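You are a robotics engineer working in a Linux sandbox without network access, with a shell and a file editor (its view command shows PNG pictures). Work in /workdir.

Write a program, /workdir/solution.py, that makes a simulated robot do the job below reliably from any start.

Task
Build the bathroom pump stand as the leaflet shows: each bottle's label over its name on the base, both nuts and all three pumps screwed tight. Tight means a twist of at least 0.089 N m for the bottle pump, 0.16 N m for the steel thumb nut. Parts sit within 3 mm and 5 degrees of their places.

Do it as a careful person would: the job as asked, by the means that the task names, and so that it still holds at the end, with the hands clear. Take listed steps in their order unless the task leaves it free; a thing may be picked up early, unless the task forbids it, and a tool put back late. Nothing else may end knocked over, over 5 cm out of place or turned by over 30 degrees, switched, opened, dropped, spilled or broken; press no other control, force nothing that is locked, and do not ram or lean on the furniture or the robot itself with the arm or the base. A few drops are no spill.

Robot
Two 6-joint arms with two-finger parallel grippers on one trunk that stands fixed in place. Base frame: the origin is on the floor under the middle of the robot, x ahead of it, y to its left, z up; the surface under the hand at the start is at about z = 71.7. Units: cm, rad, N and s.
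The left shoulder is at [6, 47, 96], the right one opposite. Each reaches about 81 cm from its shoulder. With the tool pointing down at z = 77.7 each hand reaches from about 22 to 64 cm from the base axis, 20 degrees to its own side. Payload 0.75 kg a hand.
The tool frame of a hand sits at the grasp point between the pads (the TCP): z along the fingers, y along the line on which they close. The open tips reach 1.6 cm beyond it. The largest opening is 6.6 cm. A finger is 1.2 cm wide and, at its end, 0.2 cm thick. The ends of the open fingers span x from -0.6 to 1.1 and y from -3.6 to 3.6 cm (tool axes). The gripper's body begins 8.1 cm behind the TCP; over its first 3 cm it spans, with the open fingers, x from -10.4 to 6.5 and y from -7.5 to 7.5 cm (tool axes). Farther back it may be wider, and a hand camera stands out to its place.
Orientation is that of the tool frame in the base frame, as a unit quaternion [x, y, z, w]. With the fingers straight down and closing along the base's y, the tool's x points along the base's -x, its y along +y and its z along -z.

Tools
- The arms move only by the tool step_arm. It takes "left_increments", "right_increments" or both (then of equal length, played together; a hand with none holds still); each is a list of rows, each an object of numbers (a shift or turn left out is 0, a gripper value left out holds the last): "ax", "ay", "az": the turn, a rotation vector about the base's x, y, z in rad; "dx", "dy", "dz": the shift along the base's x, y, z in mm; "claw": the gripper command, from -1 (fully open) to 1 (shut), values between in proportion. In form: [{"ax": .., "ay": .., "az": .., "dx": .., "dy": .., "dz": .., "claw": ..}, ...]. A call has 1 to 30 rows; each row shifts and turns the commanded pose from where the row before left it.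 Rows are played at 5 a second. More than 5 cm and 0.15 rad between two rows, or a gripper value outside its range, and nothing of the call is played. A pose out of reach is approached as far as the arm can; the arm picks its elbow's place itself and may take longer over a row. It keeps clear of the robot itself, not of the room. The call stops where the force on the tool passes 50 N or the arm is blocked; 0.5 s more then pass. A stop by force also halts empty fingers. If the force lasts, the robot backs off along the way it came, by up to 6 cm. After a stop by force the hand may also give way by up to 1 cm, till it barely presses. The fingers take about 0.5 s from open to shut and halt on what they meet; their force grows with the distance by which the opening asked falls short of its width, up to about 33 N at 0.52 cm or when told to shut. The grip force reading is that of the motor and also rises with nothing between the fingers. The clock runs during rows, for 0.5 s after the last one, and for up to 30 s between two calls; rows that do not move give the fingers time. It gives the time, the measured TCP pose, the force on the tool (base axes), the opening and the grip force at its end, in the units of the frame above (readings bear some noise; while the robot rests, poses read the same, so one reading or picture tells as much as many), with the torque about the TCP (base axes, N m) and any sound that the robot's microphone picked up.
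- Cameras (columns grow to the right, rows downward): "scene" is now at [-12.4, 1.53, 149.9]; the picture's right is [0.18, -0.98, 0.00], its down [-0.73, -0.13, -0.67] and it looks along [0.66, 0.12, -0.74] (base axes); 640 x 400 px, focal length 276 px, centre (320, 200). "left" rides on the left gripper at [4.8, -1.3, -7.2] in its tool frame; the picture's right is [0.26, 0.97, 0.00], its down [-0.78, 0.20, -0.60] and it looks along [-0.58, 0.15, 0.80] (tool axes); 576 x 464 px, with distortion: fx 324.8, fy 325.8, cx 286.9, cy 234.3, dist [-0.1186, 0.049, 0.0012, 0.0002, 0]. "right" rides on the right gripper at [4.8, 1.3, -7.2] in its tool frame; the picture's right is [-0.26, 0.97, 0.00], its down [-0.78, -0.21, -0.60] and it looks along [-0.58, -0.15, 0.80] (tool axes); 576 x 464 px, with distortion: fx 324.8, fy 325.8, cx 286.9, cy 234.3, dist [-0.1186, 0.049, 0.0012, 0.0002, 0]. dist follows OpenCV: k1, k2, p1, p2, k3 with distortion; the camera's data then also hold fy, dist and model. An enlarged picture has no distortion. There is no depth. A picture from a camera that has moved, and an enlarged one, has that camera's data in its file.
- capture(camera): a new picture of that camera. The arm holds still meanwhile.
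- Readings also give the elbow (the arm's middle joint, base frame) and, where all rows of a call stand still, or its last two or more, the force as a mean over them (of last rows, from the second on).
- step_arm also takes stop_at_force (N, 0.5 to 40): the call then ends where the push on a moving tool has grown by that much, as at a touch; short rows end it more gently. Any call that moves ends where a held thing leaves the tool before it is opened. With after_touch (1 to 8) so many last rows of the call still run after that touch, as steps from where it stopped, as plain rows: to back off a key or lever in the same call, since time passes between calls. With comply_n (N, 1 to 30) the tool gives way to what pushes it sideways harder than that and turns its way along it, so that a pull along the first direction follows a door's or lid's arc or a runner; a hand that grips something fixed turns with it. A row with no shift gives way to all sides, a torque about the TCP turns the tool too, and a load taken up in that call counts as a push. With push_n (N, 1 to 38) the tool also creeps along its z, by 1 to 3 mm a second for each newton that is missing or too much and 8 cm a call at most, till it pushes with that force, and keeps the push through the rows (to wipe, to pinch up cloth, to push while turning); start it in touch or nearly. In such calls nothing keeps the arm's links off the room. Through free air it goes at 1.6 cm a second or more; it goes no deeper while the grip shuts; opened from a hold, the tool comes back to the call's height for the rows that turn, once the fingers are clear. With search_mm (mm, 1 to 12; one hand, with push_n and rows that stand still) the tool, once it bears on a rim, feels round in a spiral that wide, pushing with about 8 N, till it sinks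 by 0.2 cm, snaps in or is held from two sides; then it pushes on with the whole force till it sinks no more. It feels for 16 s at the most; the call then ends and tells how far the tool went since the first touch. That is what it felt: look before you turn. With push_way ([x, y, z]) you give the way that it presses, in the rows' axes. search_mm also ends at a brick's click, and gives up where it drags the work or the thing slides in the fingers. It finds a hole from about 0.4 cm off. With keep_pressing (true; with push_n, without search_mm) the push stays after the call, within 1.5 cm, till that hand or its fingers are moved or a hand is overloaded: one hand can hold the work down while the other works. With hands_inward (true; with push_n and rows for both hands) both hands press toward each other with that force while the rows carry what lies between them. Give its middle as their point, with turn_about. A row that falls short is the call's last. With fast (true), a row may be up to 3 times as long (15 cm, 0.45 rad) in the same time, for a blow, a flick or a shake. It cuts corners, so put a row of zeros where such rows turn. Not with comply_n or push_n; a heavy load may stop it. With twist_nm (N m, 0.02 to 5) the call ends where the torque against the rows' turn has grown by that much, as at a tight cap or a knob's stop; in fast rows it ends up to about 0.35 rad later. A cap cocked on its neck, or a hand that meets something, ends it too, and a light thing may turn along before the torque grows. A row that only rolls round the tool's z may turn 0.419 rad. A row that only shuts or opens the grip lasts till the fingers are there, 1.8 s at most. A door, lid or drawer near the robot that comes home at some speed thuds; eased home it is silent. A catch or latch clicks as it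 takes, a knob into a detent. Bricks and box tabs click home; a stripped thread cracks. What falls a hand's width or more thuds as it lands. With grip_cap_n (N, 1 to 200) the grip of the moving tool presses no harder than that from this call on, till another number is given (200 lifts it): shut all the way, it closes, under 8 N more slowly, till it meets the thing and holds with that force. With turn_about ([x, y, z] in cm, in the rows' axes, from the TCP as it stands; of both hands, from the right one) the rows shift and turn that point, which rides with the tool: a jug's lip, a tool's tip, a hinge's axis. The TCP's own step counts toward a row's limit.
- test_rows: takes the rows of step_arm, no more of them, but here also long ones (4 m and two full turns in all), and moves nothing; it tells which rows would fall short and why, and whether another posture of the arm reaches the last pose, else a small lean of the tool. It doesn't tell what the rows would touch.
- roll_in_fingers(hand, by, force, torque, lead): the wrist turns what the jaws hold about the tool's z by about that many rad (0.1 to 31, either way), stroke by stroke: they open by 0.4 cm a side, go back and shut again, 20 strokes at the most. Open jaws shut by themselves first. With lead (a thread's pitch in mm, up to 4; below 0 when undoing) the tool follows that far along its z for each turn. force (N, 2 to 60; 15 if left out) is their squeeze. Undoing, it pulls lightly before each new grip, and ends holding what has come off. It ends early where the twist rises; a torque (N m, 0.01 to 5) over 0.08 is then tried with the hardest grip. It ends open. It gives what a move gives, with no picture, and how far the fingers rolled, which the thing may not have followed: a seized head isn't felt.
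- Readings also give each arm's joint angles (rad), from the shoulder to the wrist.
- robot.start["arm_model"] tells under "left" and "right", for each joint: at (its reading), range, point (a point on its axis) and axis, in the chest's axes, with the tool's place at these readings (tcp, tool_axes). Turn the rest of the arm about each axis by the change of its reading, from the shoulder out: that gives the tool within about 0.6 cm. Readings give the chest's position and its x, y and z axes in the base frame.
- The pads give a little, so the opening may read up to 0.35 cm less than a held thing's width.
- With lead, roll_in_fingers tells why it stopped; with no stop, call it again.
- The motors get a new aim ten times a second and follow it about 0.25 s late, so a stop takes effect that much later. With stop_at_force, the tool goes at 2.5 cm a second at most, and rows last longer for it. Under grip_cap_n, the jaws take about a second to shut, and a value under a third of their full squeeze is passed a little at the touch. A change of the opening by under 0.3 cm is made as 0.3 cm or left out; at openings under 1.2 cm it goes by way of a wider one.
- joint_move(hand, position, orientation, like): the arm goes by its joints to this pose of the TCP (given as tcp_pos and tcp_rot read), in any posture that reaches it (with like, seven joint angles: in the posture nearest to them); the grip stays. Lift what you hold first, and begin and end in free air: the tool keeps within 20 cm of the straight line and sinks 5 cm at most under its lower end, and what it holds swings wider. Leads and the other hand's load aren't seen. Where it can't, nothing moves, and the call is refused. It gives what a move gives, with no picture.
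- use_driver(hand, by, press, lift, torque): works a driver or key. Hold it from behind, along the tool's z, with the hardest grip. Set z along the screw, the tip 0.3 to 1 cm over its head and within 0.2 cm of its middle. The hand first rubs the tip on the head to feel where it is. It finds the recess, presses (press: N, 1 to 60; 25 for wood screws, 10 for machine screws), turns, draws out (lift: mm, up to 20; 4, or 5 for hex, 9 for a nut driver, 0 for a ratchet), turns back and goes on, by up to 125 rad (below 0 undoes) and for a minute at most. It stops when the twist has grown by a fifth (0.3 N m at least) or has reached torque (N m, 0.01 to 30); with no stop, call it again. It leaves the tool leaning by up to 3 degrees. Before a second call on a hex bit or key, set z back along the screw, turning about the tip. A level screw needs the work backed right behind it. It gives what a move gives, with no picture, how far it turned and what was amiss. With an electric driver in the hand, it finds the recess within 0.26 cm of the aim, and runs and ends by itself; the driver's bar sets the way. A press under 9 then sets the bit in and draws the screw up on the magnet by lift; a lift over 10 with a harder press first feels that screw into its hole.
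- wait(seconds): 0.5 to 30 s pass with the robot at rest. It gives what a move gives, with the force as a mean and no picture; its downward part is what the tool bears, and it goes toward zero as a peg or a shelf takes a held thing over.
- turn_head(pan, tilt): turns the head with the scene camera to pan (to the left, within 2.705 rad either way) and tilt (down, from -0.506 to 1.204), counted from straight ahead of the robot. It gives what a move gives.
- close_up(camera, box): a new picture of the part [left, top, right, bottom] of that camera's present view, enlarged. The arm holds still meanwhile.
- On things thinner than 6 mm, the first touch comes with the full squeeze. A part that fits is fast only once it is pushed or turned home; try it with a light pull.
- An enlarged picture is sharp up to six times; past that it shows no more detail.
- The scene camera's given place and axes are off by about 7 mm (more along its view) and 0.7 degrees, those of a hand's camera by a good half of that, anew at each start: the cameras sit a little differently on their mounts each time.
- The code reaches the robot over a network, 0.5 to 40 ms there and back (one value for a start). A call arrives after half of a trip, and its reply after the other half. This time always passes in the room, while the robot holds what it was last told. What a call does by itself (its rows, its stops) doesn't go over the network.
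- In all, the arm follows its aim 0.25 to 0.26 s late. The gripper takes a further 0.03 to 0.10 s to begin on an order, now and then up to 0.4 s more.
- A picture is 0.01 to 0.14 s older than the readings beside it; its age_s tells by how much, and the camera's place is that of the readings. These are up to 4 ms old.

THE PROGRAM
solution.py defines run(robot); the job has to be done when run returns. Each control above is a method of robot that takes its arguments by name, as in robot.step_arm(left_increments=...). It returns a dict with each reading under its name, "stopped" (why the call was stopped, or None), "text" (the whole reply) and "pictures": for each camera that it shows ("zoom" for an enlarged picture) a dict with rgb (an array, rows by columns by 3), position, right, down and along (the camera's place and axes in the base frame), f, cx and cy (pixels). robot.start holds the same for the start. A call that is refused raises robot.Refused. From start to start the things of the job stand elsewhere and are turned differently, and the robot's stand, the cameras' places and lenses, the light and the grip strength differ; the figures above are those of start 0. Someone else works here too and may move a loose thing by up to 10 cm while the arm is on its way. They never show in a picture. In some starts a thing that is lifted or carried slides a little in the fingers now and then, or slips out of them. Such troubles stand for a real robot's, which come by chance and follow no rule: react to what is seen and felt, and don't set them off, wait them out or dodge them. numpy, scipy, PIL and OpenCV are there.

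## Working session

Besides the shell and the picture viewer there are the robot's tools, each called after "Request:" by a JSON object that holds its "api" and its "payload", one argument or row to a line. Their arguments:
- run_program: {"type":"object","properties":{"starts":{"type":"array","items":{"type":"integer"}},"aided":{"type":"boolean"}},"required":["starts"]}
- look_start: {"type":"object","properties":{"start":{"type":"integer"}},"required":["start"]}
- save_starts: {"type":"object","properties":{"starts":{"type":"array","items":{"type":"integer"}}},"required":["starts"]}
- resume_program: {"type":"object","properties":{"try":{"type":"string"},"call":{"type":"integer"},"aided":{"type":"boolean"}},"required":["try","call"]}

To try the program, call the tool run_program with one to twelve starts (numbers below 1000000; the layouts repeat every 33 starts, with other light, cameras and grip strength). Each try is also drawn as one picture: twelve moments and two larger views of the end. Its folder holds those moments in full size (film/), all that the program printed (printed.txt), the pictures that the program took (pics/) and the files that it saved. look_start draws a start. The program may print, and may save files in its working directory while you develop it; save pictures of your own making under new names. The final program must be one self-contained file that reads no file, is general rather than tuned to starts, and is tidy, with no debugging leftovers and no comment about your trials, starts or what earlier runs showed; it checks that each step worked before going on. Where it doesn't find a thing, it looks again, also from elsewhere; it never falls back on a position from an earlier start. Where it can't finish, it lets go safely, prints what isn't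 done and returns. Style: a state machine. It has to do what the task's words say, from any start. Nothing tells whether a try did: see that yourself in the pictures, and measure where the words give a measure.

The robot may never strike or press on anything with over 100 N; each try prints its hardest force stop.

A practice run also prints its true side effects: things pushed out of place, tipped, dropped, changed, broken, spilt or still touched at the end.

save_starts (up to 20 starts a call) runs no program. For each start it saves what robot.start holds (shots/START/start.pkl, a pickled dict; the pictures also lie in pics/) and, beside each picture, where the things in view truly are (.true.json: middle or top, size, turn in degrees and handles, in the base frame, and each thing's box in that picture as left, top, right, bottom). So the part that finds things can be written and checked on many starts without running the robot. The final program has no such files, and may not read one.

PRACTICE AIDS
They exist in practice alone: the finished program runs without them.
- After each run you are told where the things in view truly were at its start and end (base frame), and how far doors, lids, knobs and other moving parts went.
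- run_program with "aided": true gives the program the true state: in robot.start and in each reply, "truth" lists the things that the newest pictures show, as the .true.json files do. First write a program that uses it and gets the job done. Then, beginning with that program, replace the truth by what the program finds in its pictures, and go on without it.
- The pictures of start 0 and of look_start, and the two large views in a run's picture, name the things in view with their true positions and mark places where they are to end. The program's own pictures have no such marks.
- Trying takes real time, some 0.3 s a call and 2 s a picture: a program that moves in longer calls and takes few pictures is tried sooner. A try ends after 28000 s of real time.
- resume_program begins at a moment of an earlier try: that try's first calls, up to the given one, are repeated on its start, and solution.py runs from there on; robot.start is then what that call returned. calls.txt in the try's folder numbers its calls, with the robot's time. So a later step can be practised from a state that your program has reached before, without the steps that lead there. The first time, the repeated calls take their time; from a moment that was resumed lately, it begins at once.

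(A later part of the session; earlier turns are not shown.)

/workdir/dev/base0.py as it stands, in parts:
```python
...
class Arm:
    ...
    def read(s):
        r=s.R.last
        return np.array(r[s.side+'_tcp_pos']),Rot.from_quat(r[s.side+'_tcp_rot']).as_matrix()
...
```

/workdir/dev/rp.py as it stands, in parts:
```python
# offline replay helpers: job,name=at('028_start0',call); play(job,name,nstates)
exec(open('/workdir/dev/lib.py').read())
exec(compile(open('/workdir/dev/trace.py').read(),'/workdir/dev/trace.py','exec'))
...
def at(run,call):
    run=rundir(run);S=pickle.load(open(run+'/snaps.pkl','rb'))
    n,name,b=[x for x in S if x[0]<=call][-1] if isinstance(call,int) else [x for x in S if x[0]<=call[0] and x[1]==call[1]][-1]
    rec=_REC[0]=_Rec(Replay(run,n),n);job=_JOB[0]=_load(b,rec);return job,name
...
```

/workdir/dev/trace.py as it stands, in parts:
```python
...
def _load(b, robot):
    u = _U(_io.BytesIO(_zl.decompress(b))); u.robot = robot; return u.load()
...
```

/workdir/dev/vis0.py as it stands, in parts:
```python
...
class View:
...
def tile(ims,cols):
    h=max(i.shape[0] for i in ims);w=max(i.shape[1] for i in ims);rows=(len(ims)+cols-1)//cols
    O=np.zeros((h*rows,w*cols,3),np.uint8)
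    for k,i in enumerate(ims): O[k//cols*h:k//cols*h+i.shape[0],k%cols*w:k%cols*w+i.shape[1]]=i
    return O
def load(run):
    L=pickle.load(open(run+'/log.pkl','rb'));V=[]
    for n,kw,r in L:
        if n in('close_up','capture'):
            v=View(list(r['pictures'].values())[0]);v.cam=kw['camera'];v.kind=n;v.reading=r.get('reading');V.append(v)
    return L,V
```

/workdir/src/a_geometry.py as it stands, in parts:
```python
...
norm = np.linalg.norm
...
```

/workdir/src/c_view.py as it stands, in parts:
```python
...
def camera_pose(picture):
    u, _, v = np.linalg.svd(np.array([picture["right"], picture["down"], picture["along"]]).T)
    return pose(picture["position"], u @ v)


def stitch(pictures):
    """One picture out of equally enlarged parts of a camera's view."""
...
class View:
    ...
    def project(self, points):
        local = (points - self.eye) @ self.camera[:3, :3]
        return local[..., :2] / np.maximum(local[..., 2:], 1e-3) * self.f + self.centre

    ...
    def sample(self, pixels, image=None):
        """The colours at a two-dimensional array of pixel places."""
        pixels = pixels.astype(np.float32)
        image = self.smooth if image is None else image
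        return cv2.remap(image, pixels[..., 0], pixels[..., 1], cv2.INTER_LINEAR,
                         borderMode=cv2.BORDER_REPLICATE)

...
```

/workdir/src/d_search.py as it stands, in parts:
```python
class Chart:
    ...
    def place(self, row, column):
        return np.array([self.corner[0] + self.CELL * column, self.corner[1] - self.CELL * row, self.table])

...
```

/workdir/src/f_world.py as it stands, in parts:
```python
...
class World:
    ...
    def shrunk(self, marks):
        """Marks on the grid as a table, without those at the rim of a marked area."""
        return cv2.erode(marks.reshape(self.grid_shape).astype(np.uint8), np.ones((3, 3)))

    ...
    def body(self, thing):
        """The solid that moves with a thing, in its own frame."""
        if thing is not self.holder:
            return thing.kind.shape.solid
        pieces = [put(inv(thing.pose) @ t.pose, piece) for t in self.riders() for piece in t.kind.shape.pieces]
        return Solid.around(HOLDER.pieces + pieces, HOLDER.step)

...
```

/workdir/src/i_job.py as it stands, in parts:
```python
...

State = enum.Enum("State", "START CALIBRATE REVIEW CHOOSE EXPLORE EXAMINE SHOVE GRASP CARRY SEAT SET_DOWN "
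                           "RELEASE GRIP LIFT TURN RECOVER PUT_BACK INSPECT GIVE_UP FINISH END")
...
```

```bash
cd /workdir; sed -n 130,352p src/h_eyes.py; sed -n 443,530p src/h_eyes.py; grep -n "bare" src/*.py; grep -n "def bare_\|def plain\|def is_bare" -A28 src/*.py | head -80
```

```text
    likeness = {"pump": pump_likeness, "nut": nut_likeness}.get(kind.name)
    return fit.quality + (max(likeness(fit.pose, view, others) for view in views) if likeness else 0)


def spout_evidence(where, view, others):
    """How much a view speaks for, or against, the straight edges of a pump's spout at this pose."""
    axis = put(where, spaced((0, -1.2, SPOUT_Z), (0, -2.7, SPOUT_Z), 0.1))
    across = np.cross(where[:3, 1], unit(view.eye - axis[0]))
    tip = put(where, (0, 0.35 - SPOUT_END, SPOUT_Z)) + np.outer(np.linspace(-0.2, 0.2, 5), unit(across))
    total, others = 0, others + [PUMP_BODY.solid.at(where)]
    for line, outward, weight in ((axis, unit(across), 1), (axis, -unit(across), 1), (tip, -where[:3, 1], 0.5)):
        shown = view.shows(line + 0.4 * outward, others)
        if shown.sum() > 2:
            points = line[shown, None] + np.outer(np.arange(0.2, 0.57, 0.04), outward)
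            strip = np.log(view.sample(view.project(points)) + 20)
            rise = strip[:, 2:] - strip[:, :-2]
            sharpness = norm(rise.mean(0), axis=1).max() / (norm(rise.std(0), axis=1).mean() + 0.03)
            total += weight * shown.mean() * norm(across) * (sharpness - 1.5) / (sharpness + 0.75)
    return total


def spout_turn(where, views, others, trust=0.0):
    """The pump's pose turned about its axis to where the views show the spout; trust speaks for no turn."""
    return where @ turn_z(max(np.arange(-52, 53) * 0.06, key=lambda angle: trust * np.exp(-30 * angle ** 2)
                              + sum(spout_evidence(where @ turn_z(angle), view, others) for view in views)))


class Eyes:
    """Takes pictures, and keeps the world up to date with what they show."""

    def __init__(self, rig, world, driver):
        self.rig, self.world, self.driver, self.planner = rig, world, driver, driver.planner
        self.lenses = rig.robot.start["pictures"]
        self.scene_reading, self.scene_error = camera_pose(self.lenses["scene"]), EYE
        self.overview, self.refuted, self.stand_seen, self.drift = None, [], None, None

    def turn_head(self, tilt):
        self.rig.call("turn_head", pan=0.0, tilt=tilt)
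        self.scene_reading = camera_pose(self.rig.call("capture", camera="scene")["pictures"]["scene"])

    def _enlarge(self, name, middle, share):
        size = np.array(self.lenses[name]["rgb"].shape[1::-1])
        low = np.clip(middle - share * size / 2, 0, (1 - share) * size)
        box = np.r_[low, np.minimum(low + share * size, size)].tolist()
        return self.rig.call("close_up", camera=name, box=box)["pictures"]["zoom"]

    def _picture(self, name, camera, points, margin):
        """A picture that shows these points as large as is of use."""
        whole = View(self.lenses[name], camera)
        pixels, scale = np.clip(whole.project(points), 0, whole.size), whole.f / norm(points.mean(0) - whole.eye)
        share = ((np.ptp(pixels, axis=0) + 2 * margin * scale) / whole.size).max()
        return self._enlarge(name, (pixels.min(0) + pixels.max(0)) / 2, min(1.0, max(share, scale / 45, 1 / 6)))

    def _arms(self):
        """The arms' solids, which hide things from the scene camera."""
        return [solid for arm in self.rig.arms for solid in
                arm.parts(arm.q, arm.opening) + [FOREARM_SOLID.at(arm.frames(arm.q)[0] @ turn_y(0.2))]]

    def hand(self, arm, points, margin=2.5):
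        camera = arm.camera(arm.q)
        return View(self._picture(arm.side, camera, points, margin), camera, arm.parts(arm.q, arm.opening)[:1])

    def scene(self, points, margin=2.5):
        camera = self.scene_reading @ self.scene_error
        return View(self._picture("scene", camera, points, margin), camera, self._arms())

    def survey(self):
        """One fine picture of the whole table, put together from enlarged parts."""
        whole = View(self.lenses["scene"], self.scene_reading @ self.scene_error)
        pixels = whole.project(box_corners((*ZONE[0], self.world.table), (*ZONE[1], self.world.table + 14)))
        low, high = np.clip([pixels.min(0), pixels.max(0)], 0, whole.size)
        share = whole.f / 900
        tile = share * whole.size
        columns, rows = (spaced([a + t / 2], [b - t / 2], 0.85 * t)[:, 0] for a, b, t in zip(low, high, tile))
        parts = [self._enlarge("scene", np.array([x, y]), share) for y in rows for x in columns]
        self.overview = View(stitch(parts), whole.camera, self._arms())
        return self.overview

    def look_at(self, points, distance, others, wish, arms=None, margin=2.5, room=3.0):
        """Brings a hand's camera to where it sees these points; gives its view, or None."""
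        for arm in arms or sorted(self.rig.arms, key=lambda a: norm(a.shoulder - points.mean(0))):
            q = self.planner.viewpoint(arm, points, distance, others, wish, room)
            if q is not None:
                self.driver.travel(arm, q)
                return self.hand(arm, points, margin)
        return None

    def _search(self, thing, rests, views, zone, count=8, demand=1.0):
        """Fits the thing wherever the views suggest it; gives the credible poses, the best first."""
        kind, world = thing.kind, self.world
        shape, members = world.stand() if thing is world.base else (kind.sketch, [thing])
        others = world.solids(*members, *(world.mounted if thing is world.base else []))
        rivals = [t for t in world.things if t.solid and t not in members and t.slot is None
                  and {t.kind.name, kind.name} != {"nut", "pump"}]
        twins, found = [t for t in rivals if t.kind is kind and thing in world.pumps], []
        blocks = [t.solid for t in rivals] + ([world.rest] if world.rest and thing in world.nuts else [])
        charts = [Chart(view, zone, world.table, others) for view in views]
        fits = [(score, Fit(shape, where, views, kind.spread(where), 0.5, others))
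                for pattern in ([shape] if thing is world.base else kind.patterns)
                for score, where in (fallen_nuts if rests is NUT_FALLEN else candidates)(pattern, rests, charts, count)]
        for rank, (score, fit) in enumerate(sorted(fits, key=lambda pair: -pair[0] - pair[1].quality)):
            if (rank < 4 or thing in world.nuts) and fit.quality > 0.2:
                fit = refitted(fit, shape, views, kind.spread(fit.pose), others)
            shown = fit.count / max(1, sum(len(shape.outline(fit.pose, view.camera)[0]) for view in views))
            solid, worth = shape.solid.at(fit.pose), merit(kind, fit, views, others)
            if (worth > demand * kind.quality + 0.2 * max(0, 0.7 - shown) and shown > 0.3
                    and not any(solid.clashes(block) for block in blocks)
                    and not any(solid.hides(t.solid.cores, views[0].eye).mean() > 0.45 for t in twins)
                    and self._is_new(thing, fit.pose, self.refuted)):
                found.append((score + worth, fit.pose))
        return [where for _, where in sorted(found, key=lambda pair: -pair[0])]

    def _is_new(self, thing, where, refuted=()):
        """Tells whether a pose is neither that of a like thing nor one that has been refuted, twice if it is large."""
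        def count(places):
            return sum(kind is thing.kind and norm((where - other)[:3, 2:]) < 1.5 for kind, other in places)

        world = self.world
        taken = [(t.kind, t.pose) for t in world.parts if t.solid and t is not thing]
        if world.plate.solid:
            taken += [(KINDS["nut"], world.plate.pose @ shift(x, 0, -0.9)) for x in world.pockets]
        return not count(taken) and count(refuted) < (1 if thing in world.nuts + world.pumps else 2)

    def refute(self, thing):
        """Loses a thing, and for a while doesn't take anything in that place for it."""
        self.refuted.append((thing.kind, thing.pose))
        thing.lose()

    def _adopt(self, thing, where):
        """Takes a newly found pose. Nothing sinks into what bears it, and no end changes places with its like."""
        world = self.world
        if thing.last_pose is not None and thing in (world.base, world.holder):
            where = max((where, where @ turn_z(PI)), key=lambda m: np.sum(m[:3, :3] * thing.last_pose[:3, :3]))
        if thing in world.nuts + world.pumps:
            where = shift(z=max(world.table - 0.1 - thing.kind.sketch.solid.at(where).low[2], 0)) @ where
        if thing is world.plate and abs(where[2, 3] - world.table - REST_HEIGHT) < 0.6:
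            where = shift(z=max(world.table + REST_HEIGHT - 0.1 - where[2, 3], 0)) @ where
            if not (thing.moves and world.rest):
                world.rest = REST.solid.at(where @ shift(z=-REST_HEIGHT))
        if thing is world.base:
            where = self.stand_seen = levelled(where)
            world.move(thing, where)
        thing.set_pose(where)

    def find(self, view, things, zone=ZONE):
        """Searches a view for those of these things that are lost; at last a weak likeness does for large ones."""
        small = [t for t in self.world.pumps + self.world.nuts if t in things]
        large = [t for t in things if t not in small]
        fallen = [t for t in things if t.moves or np.mean(t.unexplored) < 0.7]
        for group, demand, sought in ((0, 1, large), (1, 1, large), (0, 0.8, large), (0, 1, small), (1, 1, small),
                                      (2, 1, fallen)):
            failed, lost = set(), [t for t in sought if t.pose is None and group < len(t.kind.rests)]
            while any(t.kind not in failed for t in lost):
                thing = next(t for t in lost if t.kind not in failed)
                found = self._search(thing, thing.kind.rests[group], [view], zone, demand=demand)
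                lost.remove(thing)
                if found:
                    self._adopt(thing, found[0])
                    failed.clear()
                else:
                    failed.add(thing.kind)
                    lost.append(thing)

    def _find_on_stand(self):
        """Looks in the free slots for each lost part that has been handled."""
        world = self.world
        lost = [t for t in world.parts if t.pose is None and t.moves]
        views = lost and [self.scene(FINISHED_STAND.at(world.base.pose).points, 1.5)]
        for thing in lost:
            for slot in {round(slot[0, 3]): slot for slot in world.slots(thing)[0][::-1]}.values():
                seen = self._fit_mounted(thing, world.base.pose @ slot, views)
                if seen is None and thing.twisted > 2 * PI:
                    seen = world.base.pose @ slot
                if seen is not None and self._is_new(thing, seen, self.refuted):
                    thing.set_pose(seen)
                    break

    def review(self):
        """Looks over the table: drops what is no longer there, finds what is lost, notes where it is bare."""
        world, view = self.world, self.survey()
        if world.base.solid and not self._track_stand(view):
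            world.base.lose()
        self.find(view, [world.base])
        held = [arm.load.thing for arm in self.rig.arms if arm.load]
        for thing in [t for t in [world.holder, world.leaflet] + world.loose if t.solid and t not in held]:
            shape = thing.kind.sketch
            fit = Fit(shape, thing.pose, [view], (0.4, 0.4, 0.1, 0.02, 0.02, 0.03), 0.7, world.solids(thing))
            if fit.count > 0.5 * len(shape.outline(thing.pose, view.camera)[0]):
                if fit.quality < 0.6 * thing.kind.quality or norm(difference(fit.pose, thing.pose)) > 1.0:
                    thing.lose()
        if world.base.solid:
            self._find_on_stand()
        self.find(view, world.things)
        points = world.grid + UP * world.table
        shown = view.shows(points, world.solids())
        world.unseen = np.where(world.shrunk(view.shows(points + UP, world.solids())).ravel(), 0.05, 1.0)
        if world.base.solid:
            tints = view.look_up(points[shown]) + 1
            tints /= tints.sum(1, keepdims=True)
            near = norm(points[shown] - world.base.pose[:3, 3], axis=1).argsort()[:250]
            world.bare[shown] |= norm(tints - np.median(tints[near], 0), axis=1) < 0.025

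    def explore(self, thing):
        """Looks with a hand's camera where a lost thing is most likely to be hidden."""
        world = self.world
        points, solids = world.grid + UP * (world.table + 1), world.solids()
        outside = np.min([solid.distance(points) for solid in solids], 0) > 0.3
        in_reach = np.min([norm(points - arm.shoulder, axis=1) for arm in self.rig.arms], 0) < 76
        weight = world.unseen * thing.unexplored * outside * in_reach
        anchor = world.holder.last_pose if thing.last_pose is None and thing in world.pumps else thing.last_pose
        if anchor is not None:
            weight *= 0.1 + np.exp(-norm(points - anchor[:3, 3], axis=1) / 12)
        heaps = cv2.GaussianBlur(weight.reshape(world.grid_shape), (0, 0), 2.5).ravel()
        middle = points[(heaps * weight ** 0.2).argmax()]
        apart = norm(points - middle, axis=1)
        wanted = (apart < 9) & (weight > 0.3 * weight[apart < 9].max())
        thing.unexplored = thing.unexplored * np.where(wanted, 0.4, 1)
        view = self.look_at(points[wanted], 33, solids, lambda toward, _: 2 * (1 - toward[..., 2]), margin=12)
        if view:
            self.find(view, world.things, (middle[:2] - 20, middle[:2] + 20))
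            for lost in [t for t in world.things if t.pose is None]:
                lost.unexplored = lost.unexplored * np.where(view.shows(points, solids, 40) & (apart < 16), 0.15, 1)

    def _track_stand(self, view):
        """Follows the stand in a view of the scene camera; tells False if it should show and doesn't."""
        shape, members = self.world.stand()
        others, last = self.world.solids(*members), shift(z=self.world.table - self.stand_seen[2, 3]) @ self.stand_seen

        def fitted(guess):
            return Fit(shape, guess, [view], (1, 1, 0.003, 1e-4, 1e-4, 0.08), 0.6, others)

        fit = fitted(last)
        if fit.count < 90:
            return True
        if fit.quality < 0.66:
            guesses = [last @ shift(x, y) for x, y in ((0.7, 0), (-0.7, 0), (0, 0.7), (0, -0.7))]
            if fit.quality < 0.5:
                chart = Chart(view, (last[:2, 3] - 7, last[:2, 3] + 7), self.world.table)
                rests = turned(pose(axes=last[:3, :3]) @ turn_z(-0.42), 0.87, 0.03)
                guesses += [where for _, where in candidates(shape, rests, [chart], 4)]
            fit = max([fit] + [fitted(guess) for guess in guesses], key=lambda f: f.quality + 0.03 * (f is fit))
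        if fit.quality > 0.38:
            self._adopt(self.world.base, fit.pose)
        return fit.quality > 0.38

    def stand_stays(self, since):
        """Tells whether the scene camera still sees the stand at a pose in which it saw it before."""
        found = self._track_stand(self.scene(FINISHED_STAND.at(self.world.base.pose).points, 0.5))
        return found and norm(difference(self.stand_seen, since) * (1, 1, 1, 0, 0, POST_X)) < 0.35

    def see_stand(self, arm, spot):
        """Finds where the stand is for this arm, above all at this spot; gives both cameras' views."""
        world, load = self.world, arm.load and arm.load.thing
        if load:
            world.move(load, arm.tool @ inv(arm.load.grasp.tool))
        if not (self.drift and self.drift.holds_for(arm)):
            self.drift = Drift(arm)
        points = FINISHED_STAND.at(world.base.pose).points
        far = self.scene(np.vstack([points, load.solid.points]) if load else points, 0.5)
        near = self.hand(arm, points, 20)
        if not self._track_stand(far):
            raise Mishap("the stand isn't where it was")
        seen, (shape, members) = self.stand_seen, world.stand()
        fit = Fit(shape, nudged(seen, self.drift.nudge), [near], (0.15, 0.15, 0.05, 0.002, 0.002, 0.006), 0.45,
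                  world.solids(*members), spot)
        if fit.count > 15 and fit.quality > 0.5:
            self.drift.add(seen, fit, difference(fit.pose, seen), spot, (0.04, 0.04, 0.08, 0.01, 0.01, 0.004))
        if load:
            fit = self._fit_swing(arm, far, seen @ inv(nudged(seen, self.drift.nudge)), (0.2, 0.2, 0.04))
            if fit:
                self.drift.add(seen, fit, difference(load.pose, fit.pose), spot, (0.05, 0.05, 0.08, 0.03, 0.03, 0.004))
        world.move(world.base, nudged(seen, self.drift.nudge))
        far.camera = world.base.pose @ inv(seen) @ far.camera
        return [near, far]

    def _fit_mounted(self, thing, guess, views):
        """The pose of a part that should be on the stand, or None if it isn't there."""
        others, spread = self.world.solids(thing), (0.15, 0.15, 0.3, 0.03, 0.03, 0.08)
        foot = shift(z=self.world.table - guess[2, 3]) @ levelled(guess)
        if thing in self.world.nuts:
            starts = [guess] + [foot @ shift(z=NUT_SEAT + rise) for rise in (0, NUT_TRAVEL / 2, NUT_TRAVEL)]
            fits = [Fit(NUT, start, views, spread, 0.4, others) for start in starts]
            guess = starts[np.argmax([f.quality + 0.08 * (f is fits[0]) for f in fits])]
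        if thing in self.world.pumps:
            starts = [guess] + [foot @ shift(z=PUMP_SEAT + rise) for rise in (0, PUMP_TRAVEL)]
            starts += [foot @ turn @ shift(0, -0.2, SEAT + BOTTLE_TOP + 0.1) @ turn_x(0.12) @ turn.T
                       for turn in turned(EYE, 2 * PI, PI / 4)]
            fits = [Fit(PUMP_BODY, start, views, (*spread[:5], 0.001), 0.4, others) for start in starts]
            guess = spout_turn(max(fits, key=lambda f: f.quality + 0.05 * (f is fits[0])).pose, views, others, 0.6)
        fit = Fit(thing.kind.shape, guess, views, spread, 0.3 if thing in self.world.pumps else 0.4, others)
        if fit.quality < thing.kind.quality and thing.kind.name in ASKEW:
            chart = Chart(views[-1], (guess[:2, 3] - 1.8, guess[:2, 3] + 1.8), self.world.table, others)
            upright = levelled(pose((0, 0, guess[2, 3] - self.world.table), guess[:3, :3]))
            starts = [found for local in ASKEW[thing.kind.name]
                      for found in candidates(thing.kind.patterns[0], [upright @ local], [chart], 1)]
            for _, start in sorted(starts, key=lambda pair: -pair[0])[:10]:
                other = Fit(thing.kind.shape, start, views, (0.5, 0.5, 0.1, 0.1, 0.1, 0.1), 0.5, others)
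                fit = other if other.quality > max(fit.quality + 0.08, 0.9 * thing.kind.quality) else fit
        return fit.pose if fit.quality > 0.75 * thing.kind.quality else None

    def see_mounted(self, arm, thing):
        local = inv(self.world.base.pose) @ thing.pose
        views = self.see_stand(arm, thing.pose)
        return self._fit_mounted(thing, self.world.base.pose @ local, views)

    def misplaced(self):
        """The mounted nuts and pumps that the scene camera doesn't find in their places; they lock all else in."""
        world, views = self.world, [self.scene(FINISHED_STAND.at(self.world.base.pose).points, 0.5)]
        seen = {t: self._fit_mounted(t, t.pose, views) for t in world.nuts + world.pumps if t in world.mounted}
        return [thing for thing, where in seen.items() if where is None or world.slot_at(thing, where) is None]

src/f_world.py:112:        self.unseen, self.bare = np.ones(len(self.grid)), np.zeros(len(self.grid), bool)
src/f_world.py:249:        bare = self.bare | (thing.solid.distance(self.grid + UP * (self.table + 0.3)) < 2.5)
src/f_world.py:250:        bare = bare.reshape(self.grid_shape) if cramped else self.shrunk(bare)
src/f_world.py:262:                if (cells >= 0).all() and (cells < bare.shape).all() and bare[tuple(cells.T)].all():
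src/h_eyes.py:308:        """Looks over the table: drops what is no longer there, finds what is lost, notes where it is bare."""
src/h_eyes.py:330:            world.bare[shown] |= norm(tints - np.median(tints[near], 0), axis=1) < 0.025
```

```bash
cd /workdir; ls runs/079_start706/pics | grep -E "^8[456]" | tr '\n' ' '; cat runs/079_start706/pics/846_zoom.json; python3 - <<'E'
import cv2,numpy as np
ims=[cv2.resize(cv2.imread(f'runs/079_start706/pics/{k}_zoom.png'),(500,380)) for k in (817,846,854,860,862,863)]
cv2.imwrite('v/a.png',np.vstack([np.hstack(ims[:3]),np.hstack(ims[3:])]))
E
```

```text
840_zoom.json 840_zoom.png 841_zoom.json 841_zoom.png 842_zoom.json 842_zoom.png 843_zoom.json 843_zoom.png 845_zoom.json 845_zoom.png 846_zoom.json 846_zoom.png 854_zoom.json 854_zoom.png 856_zoom.json 856_zoom.png 858_zoom.json 858_zoom.png 859_zoom.json 859_zoom.png 860_zoom.json 860_zoom.png 861_zoom.json 861_zoom.png 862_zoom.json 862_zoom.png 863_zoom.json 863_zoom.png 864_zoom.json 864_zoom.png 866_zoom.json 866_zoom.png 869_zoom.json 869_zoom.png {"position": [-12.94, 0.01, 148.98], "right": [0.0013, -1.0, 0.0], "down": [-0.8125, -0.0011, -0.583], "along": [0.583, 0.0008, -0.8125], "f": 1512.5, "cx": -508.5, "cy": 276.2, "age_s": 0.117}
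```

View /workdir/v/a.png

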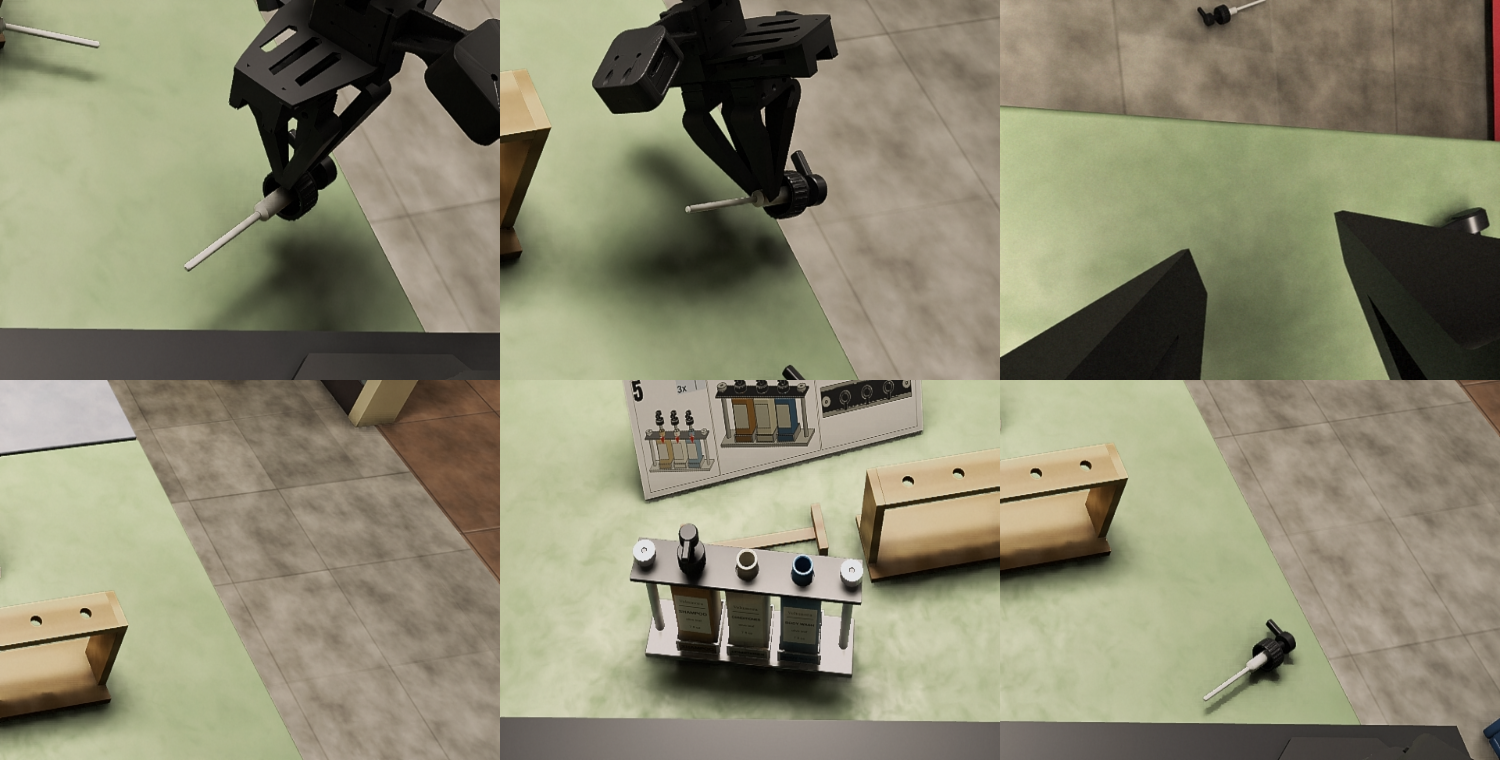

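```bash
cd /workdir; cat dev/lib.py | head -30; sed -n 1,75p src/c_view.py; cat dev/dry2.py; cat dev/dry.py | head -90
```

```text
import glob,pickle,sys,os,time,json
for _f in sorted(glob.glob('/workdir/src/*.py')): exec(compile(open(_f).read(),_f,'exec'))
np.set_printoptions(precision=3,suppress=True,linewidth=220)
def draw(v,shape,M,im=None,s=1,col=(255,0,255),others=()):
    if im is None: im=cv2.resize(v.rgb[...,::-1].astype(np.uint8),None,fx=s,fy=s,interpolation=cv2.INTER_CUBIC)
    P,u,n,t=v.outline(shape,M,others)
    for a,b in zip(u,n):
        t=np.array([b[1],-b[0]])*1.5
        cv2.line(im,tuple(np.round(((a-t+.5)*s-.5)*16).astype(int)),tuple(np.round(((a+t+.5)*s-.5)*16).astype(int)),col,1,cv2.LINE_AA,4)
    return im
def dots(v,P,im=None,s=1,col=(255,0,255)):
    if im is None: im=cv2.resize(v.rgb[...,::-1].astype(np.uint8),None,fx=s,fy=s,interpolation=cv2.INTER_CUBIC)
    for a in v.project(P):
        if abs(a).max()<5000: cv2.circle(im,tuple(np.round(((a+.5)*s-.5)*16).astype(int)),12,col,-1,cv2.LINE_AA,4)
    return im
def tile(ims,cols):
    h=max(i.shape[0] for i in ims);w=max(i.shape[1] for i in ims);rows=(len(ims)+cols-1)//cols
    O=np.zeros((h*rows,w*cols,3),np.uint8)
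    for k,i in enumerate(ims): O[k//cols*h:k//cols*h+i.shape[0],k%cols*w:k%cols*w+i.shape[1]]=i
    return O
def gam(im,g=.5): return (255*(im/255.)**g).astype(np.uint8)
def truth_pose(t):
    return pose(t['centre'])@turn_z(rad(t['yaw']))
def hitmap(v,shape,M,others=(),s=2,pad=25):
    P,u,n,t=v.outline(shape,M,others);sc=v.f/np.median((P-v.eye)@v.camera[:3,2]);tol=max(1,.06*sc)
    o,st=v.find_edges(u,n,t,int(2*tol+.5));ok=(abs(o)<tol)&(st>.3)
    lo=np.maximum(u.min(0)-pad,0).astype(int);hi=(u.max(0)+pad).astype(int)
    im=gam(cv2.resize(np.clip(v.rgb[lo[1]:hi[1],lo[0]:hi[0],::-1],0,255).astype(np.uint8),None,fx=s,fy=s,interpolation=cv2.INTER_CUBIC),.7)
    for a,k in zip(u-lo,ok): cv2.circle(im,tuple(np.round(((a+.5)*s-.5)*16).astype(int)),20,(0,255,0) if k else (0,0,255),-1,cv2.LINE_AA,4)
    return im


# ---------------------------------------------------------------------------------------------
# Pictures, and fitting shapes to them
# ---------------------------------------------------------------------------------------------

def camera_pose(picture):
    u, _, v = np.linalg.svd(np.array([picture["right"], picture["down"], picture["along"]]).T)
    return pose(picture["position"], u @ v)


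def stitch(pictures):
    """One picture out of equally enlarged parts of a camera's view."""
    first = pictures[0]
    height, width = first["rgb"].shape[:2]
    centres = np.array([(p["cx"], p["cy"]) for p in pictures])
    centre = centres.max(0)
    size = tuple(int(n) for n in centre - centres.min(0) + (width, height))
    weight = np.outer(np.bartlett(height + 2)[1:-1], np.bartlett(width + 2)[1:-1])[..., None] ** 2
    total = 0
    for picture, offset in zip(pictures, centre - centres):
        weighted = np.dstack([picture["rgb"] * weight, weight]).astype(np.float32)
        total = total + cv2.warpAffine(weighted, np.c_[np.eye(2), offset], size)
    return dict(first, rgb=total[..., :3] / (total[..., 3:] + 1e-20), cx=centre[0], cy=centre[1])


class View:
    """A picture without distortion, with the camera's pose and the solids that may hide things."""

    def __init__(self, picture, camera, screens=()):
        self.rgb, self.f = picture["rgb"], picture["f"]
        self.centre = np.array([picture["cx"], picture["cy"]]) - 0.5
        self.size = np.array(self.rgb.shape[1::-1])
        self.camera, self.screens = camera, list(screens)

    @property
    def eye(self):
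        return self.camera[:3, 3]

    def smooth(self):
        return cv2.GaussianBlur(self.rgb.astype(np.float32), (0, 0), 0.8)

    def dark(self):
        """For each pixel how dark it is, from 0 to 1, with small gleams left out."""
        light = cv2.morphologyEx(self.smooth.max(2), cv2.MORPH_OPEN, np.ones((5, 5)))
        return np.clip(2.5 - light / (0.24 * np.percentile(light[::4, ::4], 70) + 1), 0, 1).astype(np.float32)

    def project(self, points):
        local = (points - self.eye) @ self.camera[:3, :3]
        return local[..., :2] / np.maximum(local[..., 2:], 1e-3) * self.f + self.centre

    def shows(self, points, others=(), border=3):
        """Tells for each point whether it is in the picture and not hidden."""
        pixels = self.project(points)
        shown = ((pixels > border) & (pixels < self.size - 1 - border)).all(1)
        for solid in itertools.chain(self.screens, others):
            if not shown.any():
                break
            shown[shown] = ~solid.hides(points[shown], self.eye)
        return shown

    def sample(self, pixels, image=None):
        """The colours at a two-dimensional array of pixel places."""
        pixels = pixels.astype(np.float32)
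        image = self.smooth if image is None else image
        return cv2.remap(image, pixels[..., 0], pixels[..., 1], cv2.INTER_LINEAR,
                         borderMode=cv2.BORDER_REPLICATE)

    def look_up(self, points, others=(), image=None):
        """The colours of those points that the picture shows."""
        pixels = self.project(points[self.shows(points, others)])
        return self.sample(pixels[None], image)[0] if len(pixels) else []

# dry run from the worlds seen in real runs: dry2.py RUN...
exec(open('/workdir/dev/dry.py').read())
for r in sys.argv[1:]:
  for d in sorted(glob.glob('/workdir/runs/%03d_start*'%int(r))):
    s=int(d.split('start')[1])
    try:
        S=pickle.load(open(d+'/snaps.pkl','rb'));b=next(x[2] for x in S if x[1] in('GRASP','SHOVE'));del S
        job=_JOB[0]=_load(b,None);W=job.world;job.planner.mishaps=[]
        for t in W.things:
            if t.pose is None and t.last_pose is not None: t.set_pose(t.last_pose)
            if t.pose is not None: t.examined=True
        job.driver.park=lambda a:None;job.eyes.refute=lambda t:None;t0=time.process_time()
        res,notes=dry(job)
        print(r,s,'L%d'%(s%33),res,*notes,'moves',''.join(str(t.moves) for t in W.parts+[W.holder]),f'{time.process_time()-t0:.0f}s','bold'*any(' bold' in l and 'None' not in l for l in _OUT),flush=True)
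    except Exception: print(r,s,'CRASH',_tb.format_exc()[-200:],flush=True)
# kinematic dry run of the planner: python3 dev/dry.py real 0 1 2 | mix 100 101 ...
exec(open('/workdir/dev/rp.py').read());_ECHO[0]=False;_G['_dump']=lambda j:0
WS=pickle.load(open('/workdir/dev/worlds.pkl','rb'))
def real(k):
    job=_JOB[0]=_load(WS[k],None);W=job.world
    for t in W.things:
        if t.pose is not None: t.examined=True;t.front_known=t.kind.name!='bottle' or t.front_known
    job.eyes._adopt(W.plate,levelled(W.plate.pose))
    return job
def mix(seed):
    R=np.random.default_rng(seed);keys=[k for k in WS if k!=25]
    while 1:
        job=real(R.choice(keys));W=job.world
        def other():
            o=real(R.choice(keys)).world;_JOB[0]=job;return o
        def jit(things,src,sd,deg,o):
            c=np.mean([t.pose[:3,3] for t in src],0);M=shift(*R.normal(0,sd,2),W.table-o.table)@pose(c)@turn_z(rad(R.normal(0,deg)))@pose(-c)
            P=[M@t.pose for t in src]
            for t,p in zip(things,P): t.set_pose(p)
        o=other();jit([W.base],[o.base],2.5,12,o)
        if R.random()<.5: o=other()
        jit([W.plate,W.leaflet],[o.plate,o.leaflet],2,5,o);W.rest=REST.solid.at(W.plate.pose@shift(z=-REST_HEIGHT))
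        o=other();g=lambda w:[w.holder]+w.nuts+w.pumps;jit(g(W),g(o),2,7,o)
        o=other();jit(W.bottles,o.bottles,2,10,o)
        for b in W.bottles:
            b.front_known=True
            if b.pose[2,2]>.9: jit([b],[b],1,120,W)
        G=[[W.base.solid],[W.plate.solid,W.rest,W.leaflet.solid],[t.solid for t in g(W)],[W.deck]]+[[b.solid] for b in W.bottles]
        if all(a.gap(b,.3)>.25 for A,B in itertools.combinations(G,2) for a in A for b in B) and all(t.solid.low[0]>19 for t in W.things): break
    P=W.grid+UP*(W.table+.1);eye=np.array([-12.5,0,149.5])
    W.bare=(P[:,0]>22)&(np.abs(P[:,1]-2)<58)&~np.any([s.hides(P,eye)|(s.distance(P)<.8) for s in W.solids()],0)
    return job
def dry(job,verbose=False):
    W,P=job.world,job.planner;notes=[];_OUT.clear()
    job._sort_bottles=lambda b:None
    for t in W.things:
        if t.pose is None: W.things.remove(t);[L.remove(t) for L in W.steps+[W.parts] if t in L];notes.append('missing')
    for _ in range(60):
        s=job.choose().name;t=job.thing
        if s=='GRASP':
            t.moves+=1
            if t is W.holder and W.holder_home is None: W.holder_home=t.pose
            W.bare|=t.solid.distance(W.grid+UP*(W.table+.3))<2.5
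            if job.place.slot is not None and t is not W.holder: W.mount(t,job.place.slot)
            else: W.move(t,job.place.where);t.front_known=True
            if t is W.plate and abs(job.pick.grasp.tool[0,3])>7.5: notes.append('plate-end')
        elif s=='GRIP':
            th=THREADS[t.kind.name];turns=job._turns_to_front()
            if turns and not P.stroke(t,th,turns,1.6,0): notes.append('nolift')
            r=P.stroke(t,th,[2*PI],0,0)
            if not r: return 'NOSTROKE '+_nm(t),notes
            if r[1][1]<1.5: notes.append(f'short{r[1][1]:.1f}')
            if r[0].grasp.tool[2,2]>-.99: notes.append(f'lean{np.degrees(np.arccos(-r[0].grasp.tool[2,2])):.0f}')
            W.mount(t,shift(t.slot[0,3],0,th.seat));t.tight=True
        elif s=='SHOVE':
            job.tries[State.SHOVE]+=1;d=difference(job.place.where,W.base.pose);a0=P.awkwardness(W.base.pose);W.bare|=(W.base.solid.distance(W.grid+UP*(W.table+.3))<2.5)&(W.grid[:,0]>22);W.move(W.base,job.place.where)
            notes.append(f'shove({d[0]:.0f},{d[1]:.0f},{np.degrees(d[5]):.0f}d {a0:.1f}>{P.awkwardness(W.base.pose):.1f} {job.pick.arm.side[0]} at {np.round(put(job.pick.where,job.pick.grasp.tool[:3,3])[:2])})')
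        elif s=='INSPECT': return 'ok',notes
        else:
            step=next(([t for t in st if not t.done] for st in W.steps if not all(t.done for t in st)),[W.holder])
            return 'STUCK '+' '.join(f'{_nm(t)}{_ps(t.pose)} m{t.moves} {why(job,t)}' for t in step),notes
    return 'LOOP',notes
def prep(kind,k):
    job=(real if kind=='real' else mix)(k);job.driver.park=lambda a:None;job.eyes.refute=lambda t:None;return job
if sys.argv[0].endswith('dry.py'):
    for k in map(int,sys.argv[2:]):
        job=prep(sys.argv[1],k);t0=time.process_time()
        try: r,notes=dry(job)
        except Exception: r,notes='CRASH '+_tb.format_exc()[-400:],[]
        print(k,r,*notes,'B'+_ps(job.world.base.pose)[:40] if r!='ok' else '','moves',''.join(str(t.moves) for t in job.world.parts+[job.world.holder]),f'{time.process_time()-t0:.0f}s',flush=True)
```

```bash
cd /workdir; nproc; cat > dev/edge1.py <<'E'
exec(open('/workdir/dev/rp.py').read());_ECHO[0]=False
ims=[]
for r in (78,77,75):
  for d in sorted(glob.glob('/workdir/runs/%03d_start*'%r)):
    try: S=pickle.load(open(d+'/snaps.pkl','rb'))
    except Exception as e: print(d,e);continue
    job=_load(S[-1][2],None);W=job.world
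    b=W.bare.reshape(W.grid_shape);s=W.shrunk(W.bare).ravel()>0
    ys=W.grid[s,1]
    out=[]
    for x in S:
        if x[1]=='SET_DOWN':
            j=_load(x[2],None);so=j.world.body(j.thing).at(j.place.where)
            out.append(f'{j.thing.kind.name[:3]}{so.low[1]:.0f}/{so.high[1]:.0f}')
    print(d[-12:],'y',ys.min(),ys.max(),'x',W.grid[s,0].min(),W.grid[s,0].max(),*out)
    im=cv2.resize((b*120+W.shrunk(W.bare)*135).astype(np.uint8)[::-1,::-1],None,fx=4,fy=4,interpolation=0);cv2.putText(im,d[-3:],(2,14),0,.5,60,2);ims.append(cv2.cvtColor(cv2.copyMakeBorder(im,3,3,3,3,0,value=40),8))
cv2.imwrite('/workdir/v/a.png',tile(ims,5))
E
timeout 500 python3 dev/edge1.py; python3 - <<'E'
import json,numpy as np
c=json.load(open('/workdir/runs/079_start706/pics/846_zoom.json'))
def gp(u,v,z=72.4):
    d=np.array(c['right'])*(u-c['cx'])/c['f']+np.array(c['down'])*(v-c['cy'])/c['f']+np.array(c['along']);p=np.array(c['position']);return p+d*(z-p[2])/d[2]
print(gp(357*640/500,379*400/380),gp(280*640/500,222*400/380))
for z in (76,78,80): print(z,gp(315*640/500,190*400/380,z),gp(188*640/500,209*400/380,z))
E
```

```text
2
078_start508 y -56.0 68.0 x 25.0 81.0 nut-29/-27 pum-45/-30 pum-49/-40 pum-54/-39
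078_start532 y -62.0 68.0 x 25.0 81.0 pum-1/14
078_start534 y -62.0 68.0 x 25.0 81.0 pum-33/-20 pum-14/1 pum-41/-28
078_start535 y -54.0 68.0 x 27.0 81.0 hol-40/-16 pum-49/-34 hol-33/-9
078_start536 y -62.0 68.0 x 25.0 81.0 pum-16/-2 pum14/29
078_start541 y -56.0 68.0 x 25.0 81.0 nut-37/-35 pum-29/-16
078_start553 y -54.0 68.0 x 27.0 81.0 hol-41/-23 hol-37/-14
078_start554 y -62.0 62.0 x 25.0 81.0 pum-58/-43 pum-62/-47 hol4/28 pum-40/-31 hol-59/-36
078_start565 y -62.0 68.0 x 25.0 81.0 pum-16/-8 nut-1/1
078_start574 y -56.0 68.0 x 25.0 81.0
078_start656 y -62.0 64.0 x 25.0 81.0 hol-50/-30 hol-43/-20
078_start689 y -62.0 64.0 x 25.0 81.0 hol-50/-30 hol-43/-20
077_start524 y -62.0 56.0 x 25.0 81.0 hol-52/-28 hol-43/-20
077_start557 y -62.0 64.0 x 25.0 81.0 hol-50/-30 hol-43/-20
077_start590 y -62.0 64.0 x 25.0 81.0 hol-50/-30 hol-43/-20
077_start623 y -62.0 68.0 x 25.0 81.0 hol-50/-30 hol-43/-20
075_start510 y -44.0 68.0 x 27.0 81.0 bot-19/-6 bot-7/-1 pum-24/-11 pum-24/-11
075_start513 y -62.0 68.0 x 27.0 81.0 bot2/6 hol-63/-43 pum-14/1 pum-40/-27 hol-41/-16
075_start514 y -56.0 68.0 x 25.0 81.0 nut-1/1 pum27/42 pum-28/-15
075_start515 y -62.0 68.0 x 25.0 81.0 pum-33/-20
075_start516 y -62.0 68.0 x 25.0 81.0 pum-17/-2 pum-40/-27 pum-17/-2
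075_start517 y -62.0 68.0 x 25.0 81.0 pum-41/-26
075_start518 y -62.0 68.0 x 25.0 81.0 hol-55/-41 hol-43/-19
075_start519 y -62.0 68.0 x 25.0 81.0 pum-19/-15
075_start520 y -54.0 68.0 x 27.0 81.0 hol-41/-23 hol-37/-14
075_start521 y -62.0 62.0 x 25.0 81.0 pum-63/-59 hol4/28 pum-53/-38 hol-59/-36
075_start543 y -62.0 68.0 x 27.0 81.0 bot14/27 pum-44/-36 pum-20/-7
075_start576 y -42.0 68.0 x 27.0 81.0 bot34/47 pum-24/-11 pum-24/-11
[ 33.18640145 -56.77925351  72.4       ] [ 45.40883753 -55.0434696   72.4       ]
76 [ 45.27763691 -56.08326495  76.        ] [ 43.70577846 -45.61956216  76.        ]
78 [ 43.68219605 -54.54604201  78.        ] [ 42.15341402 -44.36909458  78.        ]
80 [ 42.08675519 -53.00881907  80.        ] [ 40.60104957 -43.118627    80.        ]
```

View /workdir/v/a.png

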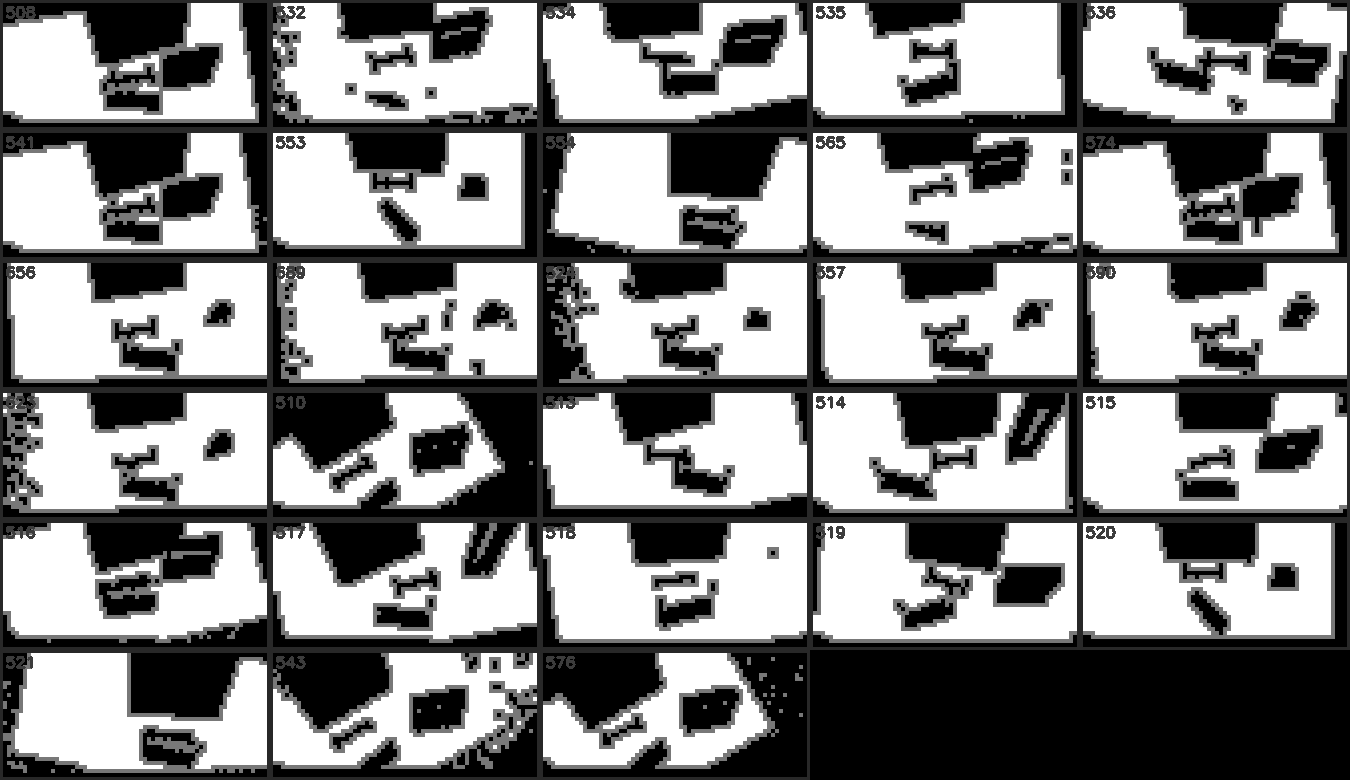

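```bash
cd /workdir; cat > dev/edge2.py <<'E'
exec(open('/workdir/dev/lib.py').read())
def surveys(d):
    fs=sorted(glob.glob(d+'/pics/*_zoom.json'),key=lambda f:int(os.path.basename(f).split('_')[0]))
    G=[];last=-9
    for f in fs:
        c=json.load(open(f));n=int(os.path.basename(f).split('_')[0])
        if abs(c['f']-900)<6 and c['position'][2]>140:
            if n!=last+1: G.append([])
            G[-1].append((f,c));last=n
    return [g for g in G if len(g)>=4]
def view(g):
    P=[dict(c,rgb=cv2.imread(f[:-5]+'.png')[...,::-1]) for f,c in g]
    return View(stitch(P),camera_pose(P[0]))
if __name__=='__main__':
    out={}
    for r in (79,78,76,75,74):
        for d in sorted(glob.glob('/workdir/runs/%03d_start*'%r)):
            G=surveys(d)
            if not G: continue
            X,Y=np.meshgrid(np.arange(84,16,-.5),np.arange(74,-70,-.5),indexing='ij')
            tops=[]
            for g in (G[0],G[len(G)//2],G[-1]):
                v=view(g);tops.append(v.sample(v.project(np.dstack([X,Y,0*X+72]))).astype(np.float16))
            out[int(d.split('start')[1])]=tops
    pickle.dump(out,open('/tmp/tops.pkl','wb'));print(len(out),sorted(out))
E
time python3 dev/edge2.py; cat > dev/edge3.py <<'E'
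exec(open('/workdir/dev/lib.py').read())
T=pickle.load(open('/tmp/tops.pkl','rb'));ims=[]
for s in map(int,sys.argv[1:]):
    t=T[s][2].astype(np.float32)+1;c=t/t.sum(2,keepdims=True);m=np.median(c[70:120,90:200].reshape(-1,3),0)
    d=norm(c-m,axis=2);a=t[...,::-1].clip(0,255).astype(np.uint8).copy();cv2.putText(a,str(s),(2,14),0,.5,(0,0,255),2)
    ims+=[a,cv2.applyColorMap((d/.05*255).clip(0,255).astype(np.uint8),cv2.COLORMAP_JET)]
cv2.imwrite('/workdir/v/a.png',tile(ims,4))
E
python3 dev/edge3.py 706 543 510 689 532 534 513 517 524 565 536 519 701 704 708 709
```

```text
57 [501, 502, 503, 504, 505, 506, 507, 508, 509, 510, 511, 512, 513, 514, 515, 516, 517, 518, 519, 520, 521, 522, 523, 524, 525, 526, 527, 528, 529, 530, 531, 532, 533, 534, 535, 536, 541, 543, 553, 554, 565, 574, 576, 656, 689, 701, 702, 703, 704, 705, 706, 707, 708, 709, 710, 711, 712]
real	0m40.458s
user	0m28.576s
sys	0m2.583s
```

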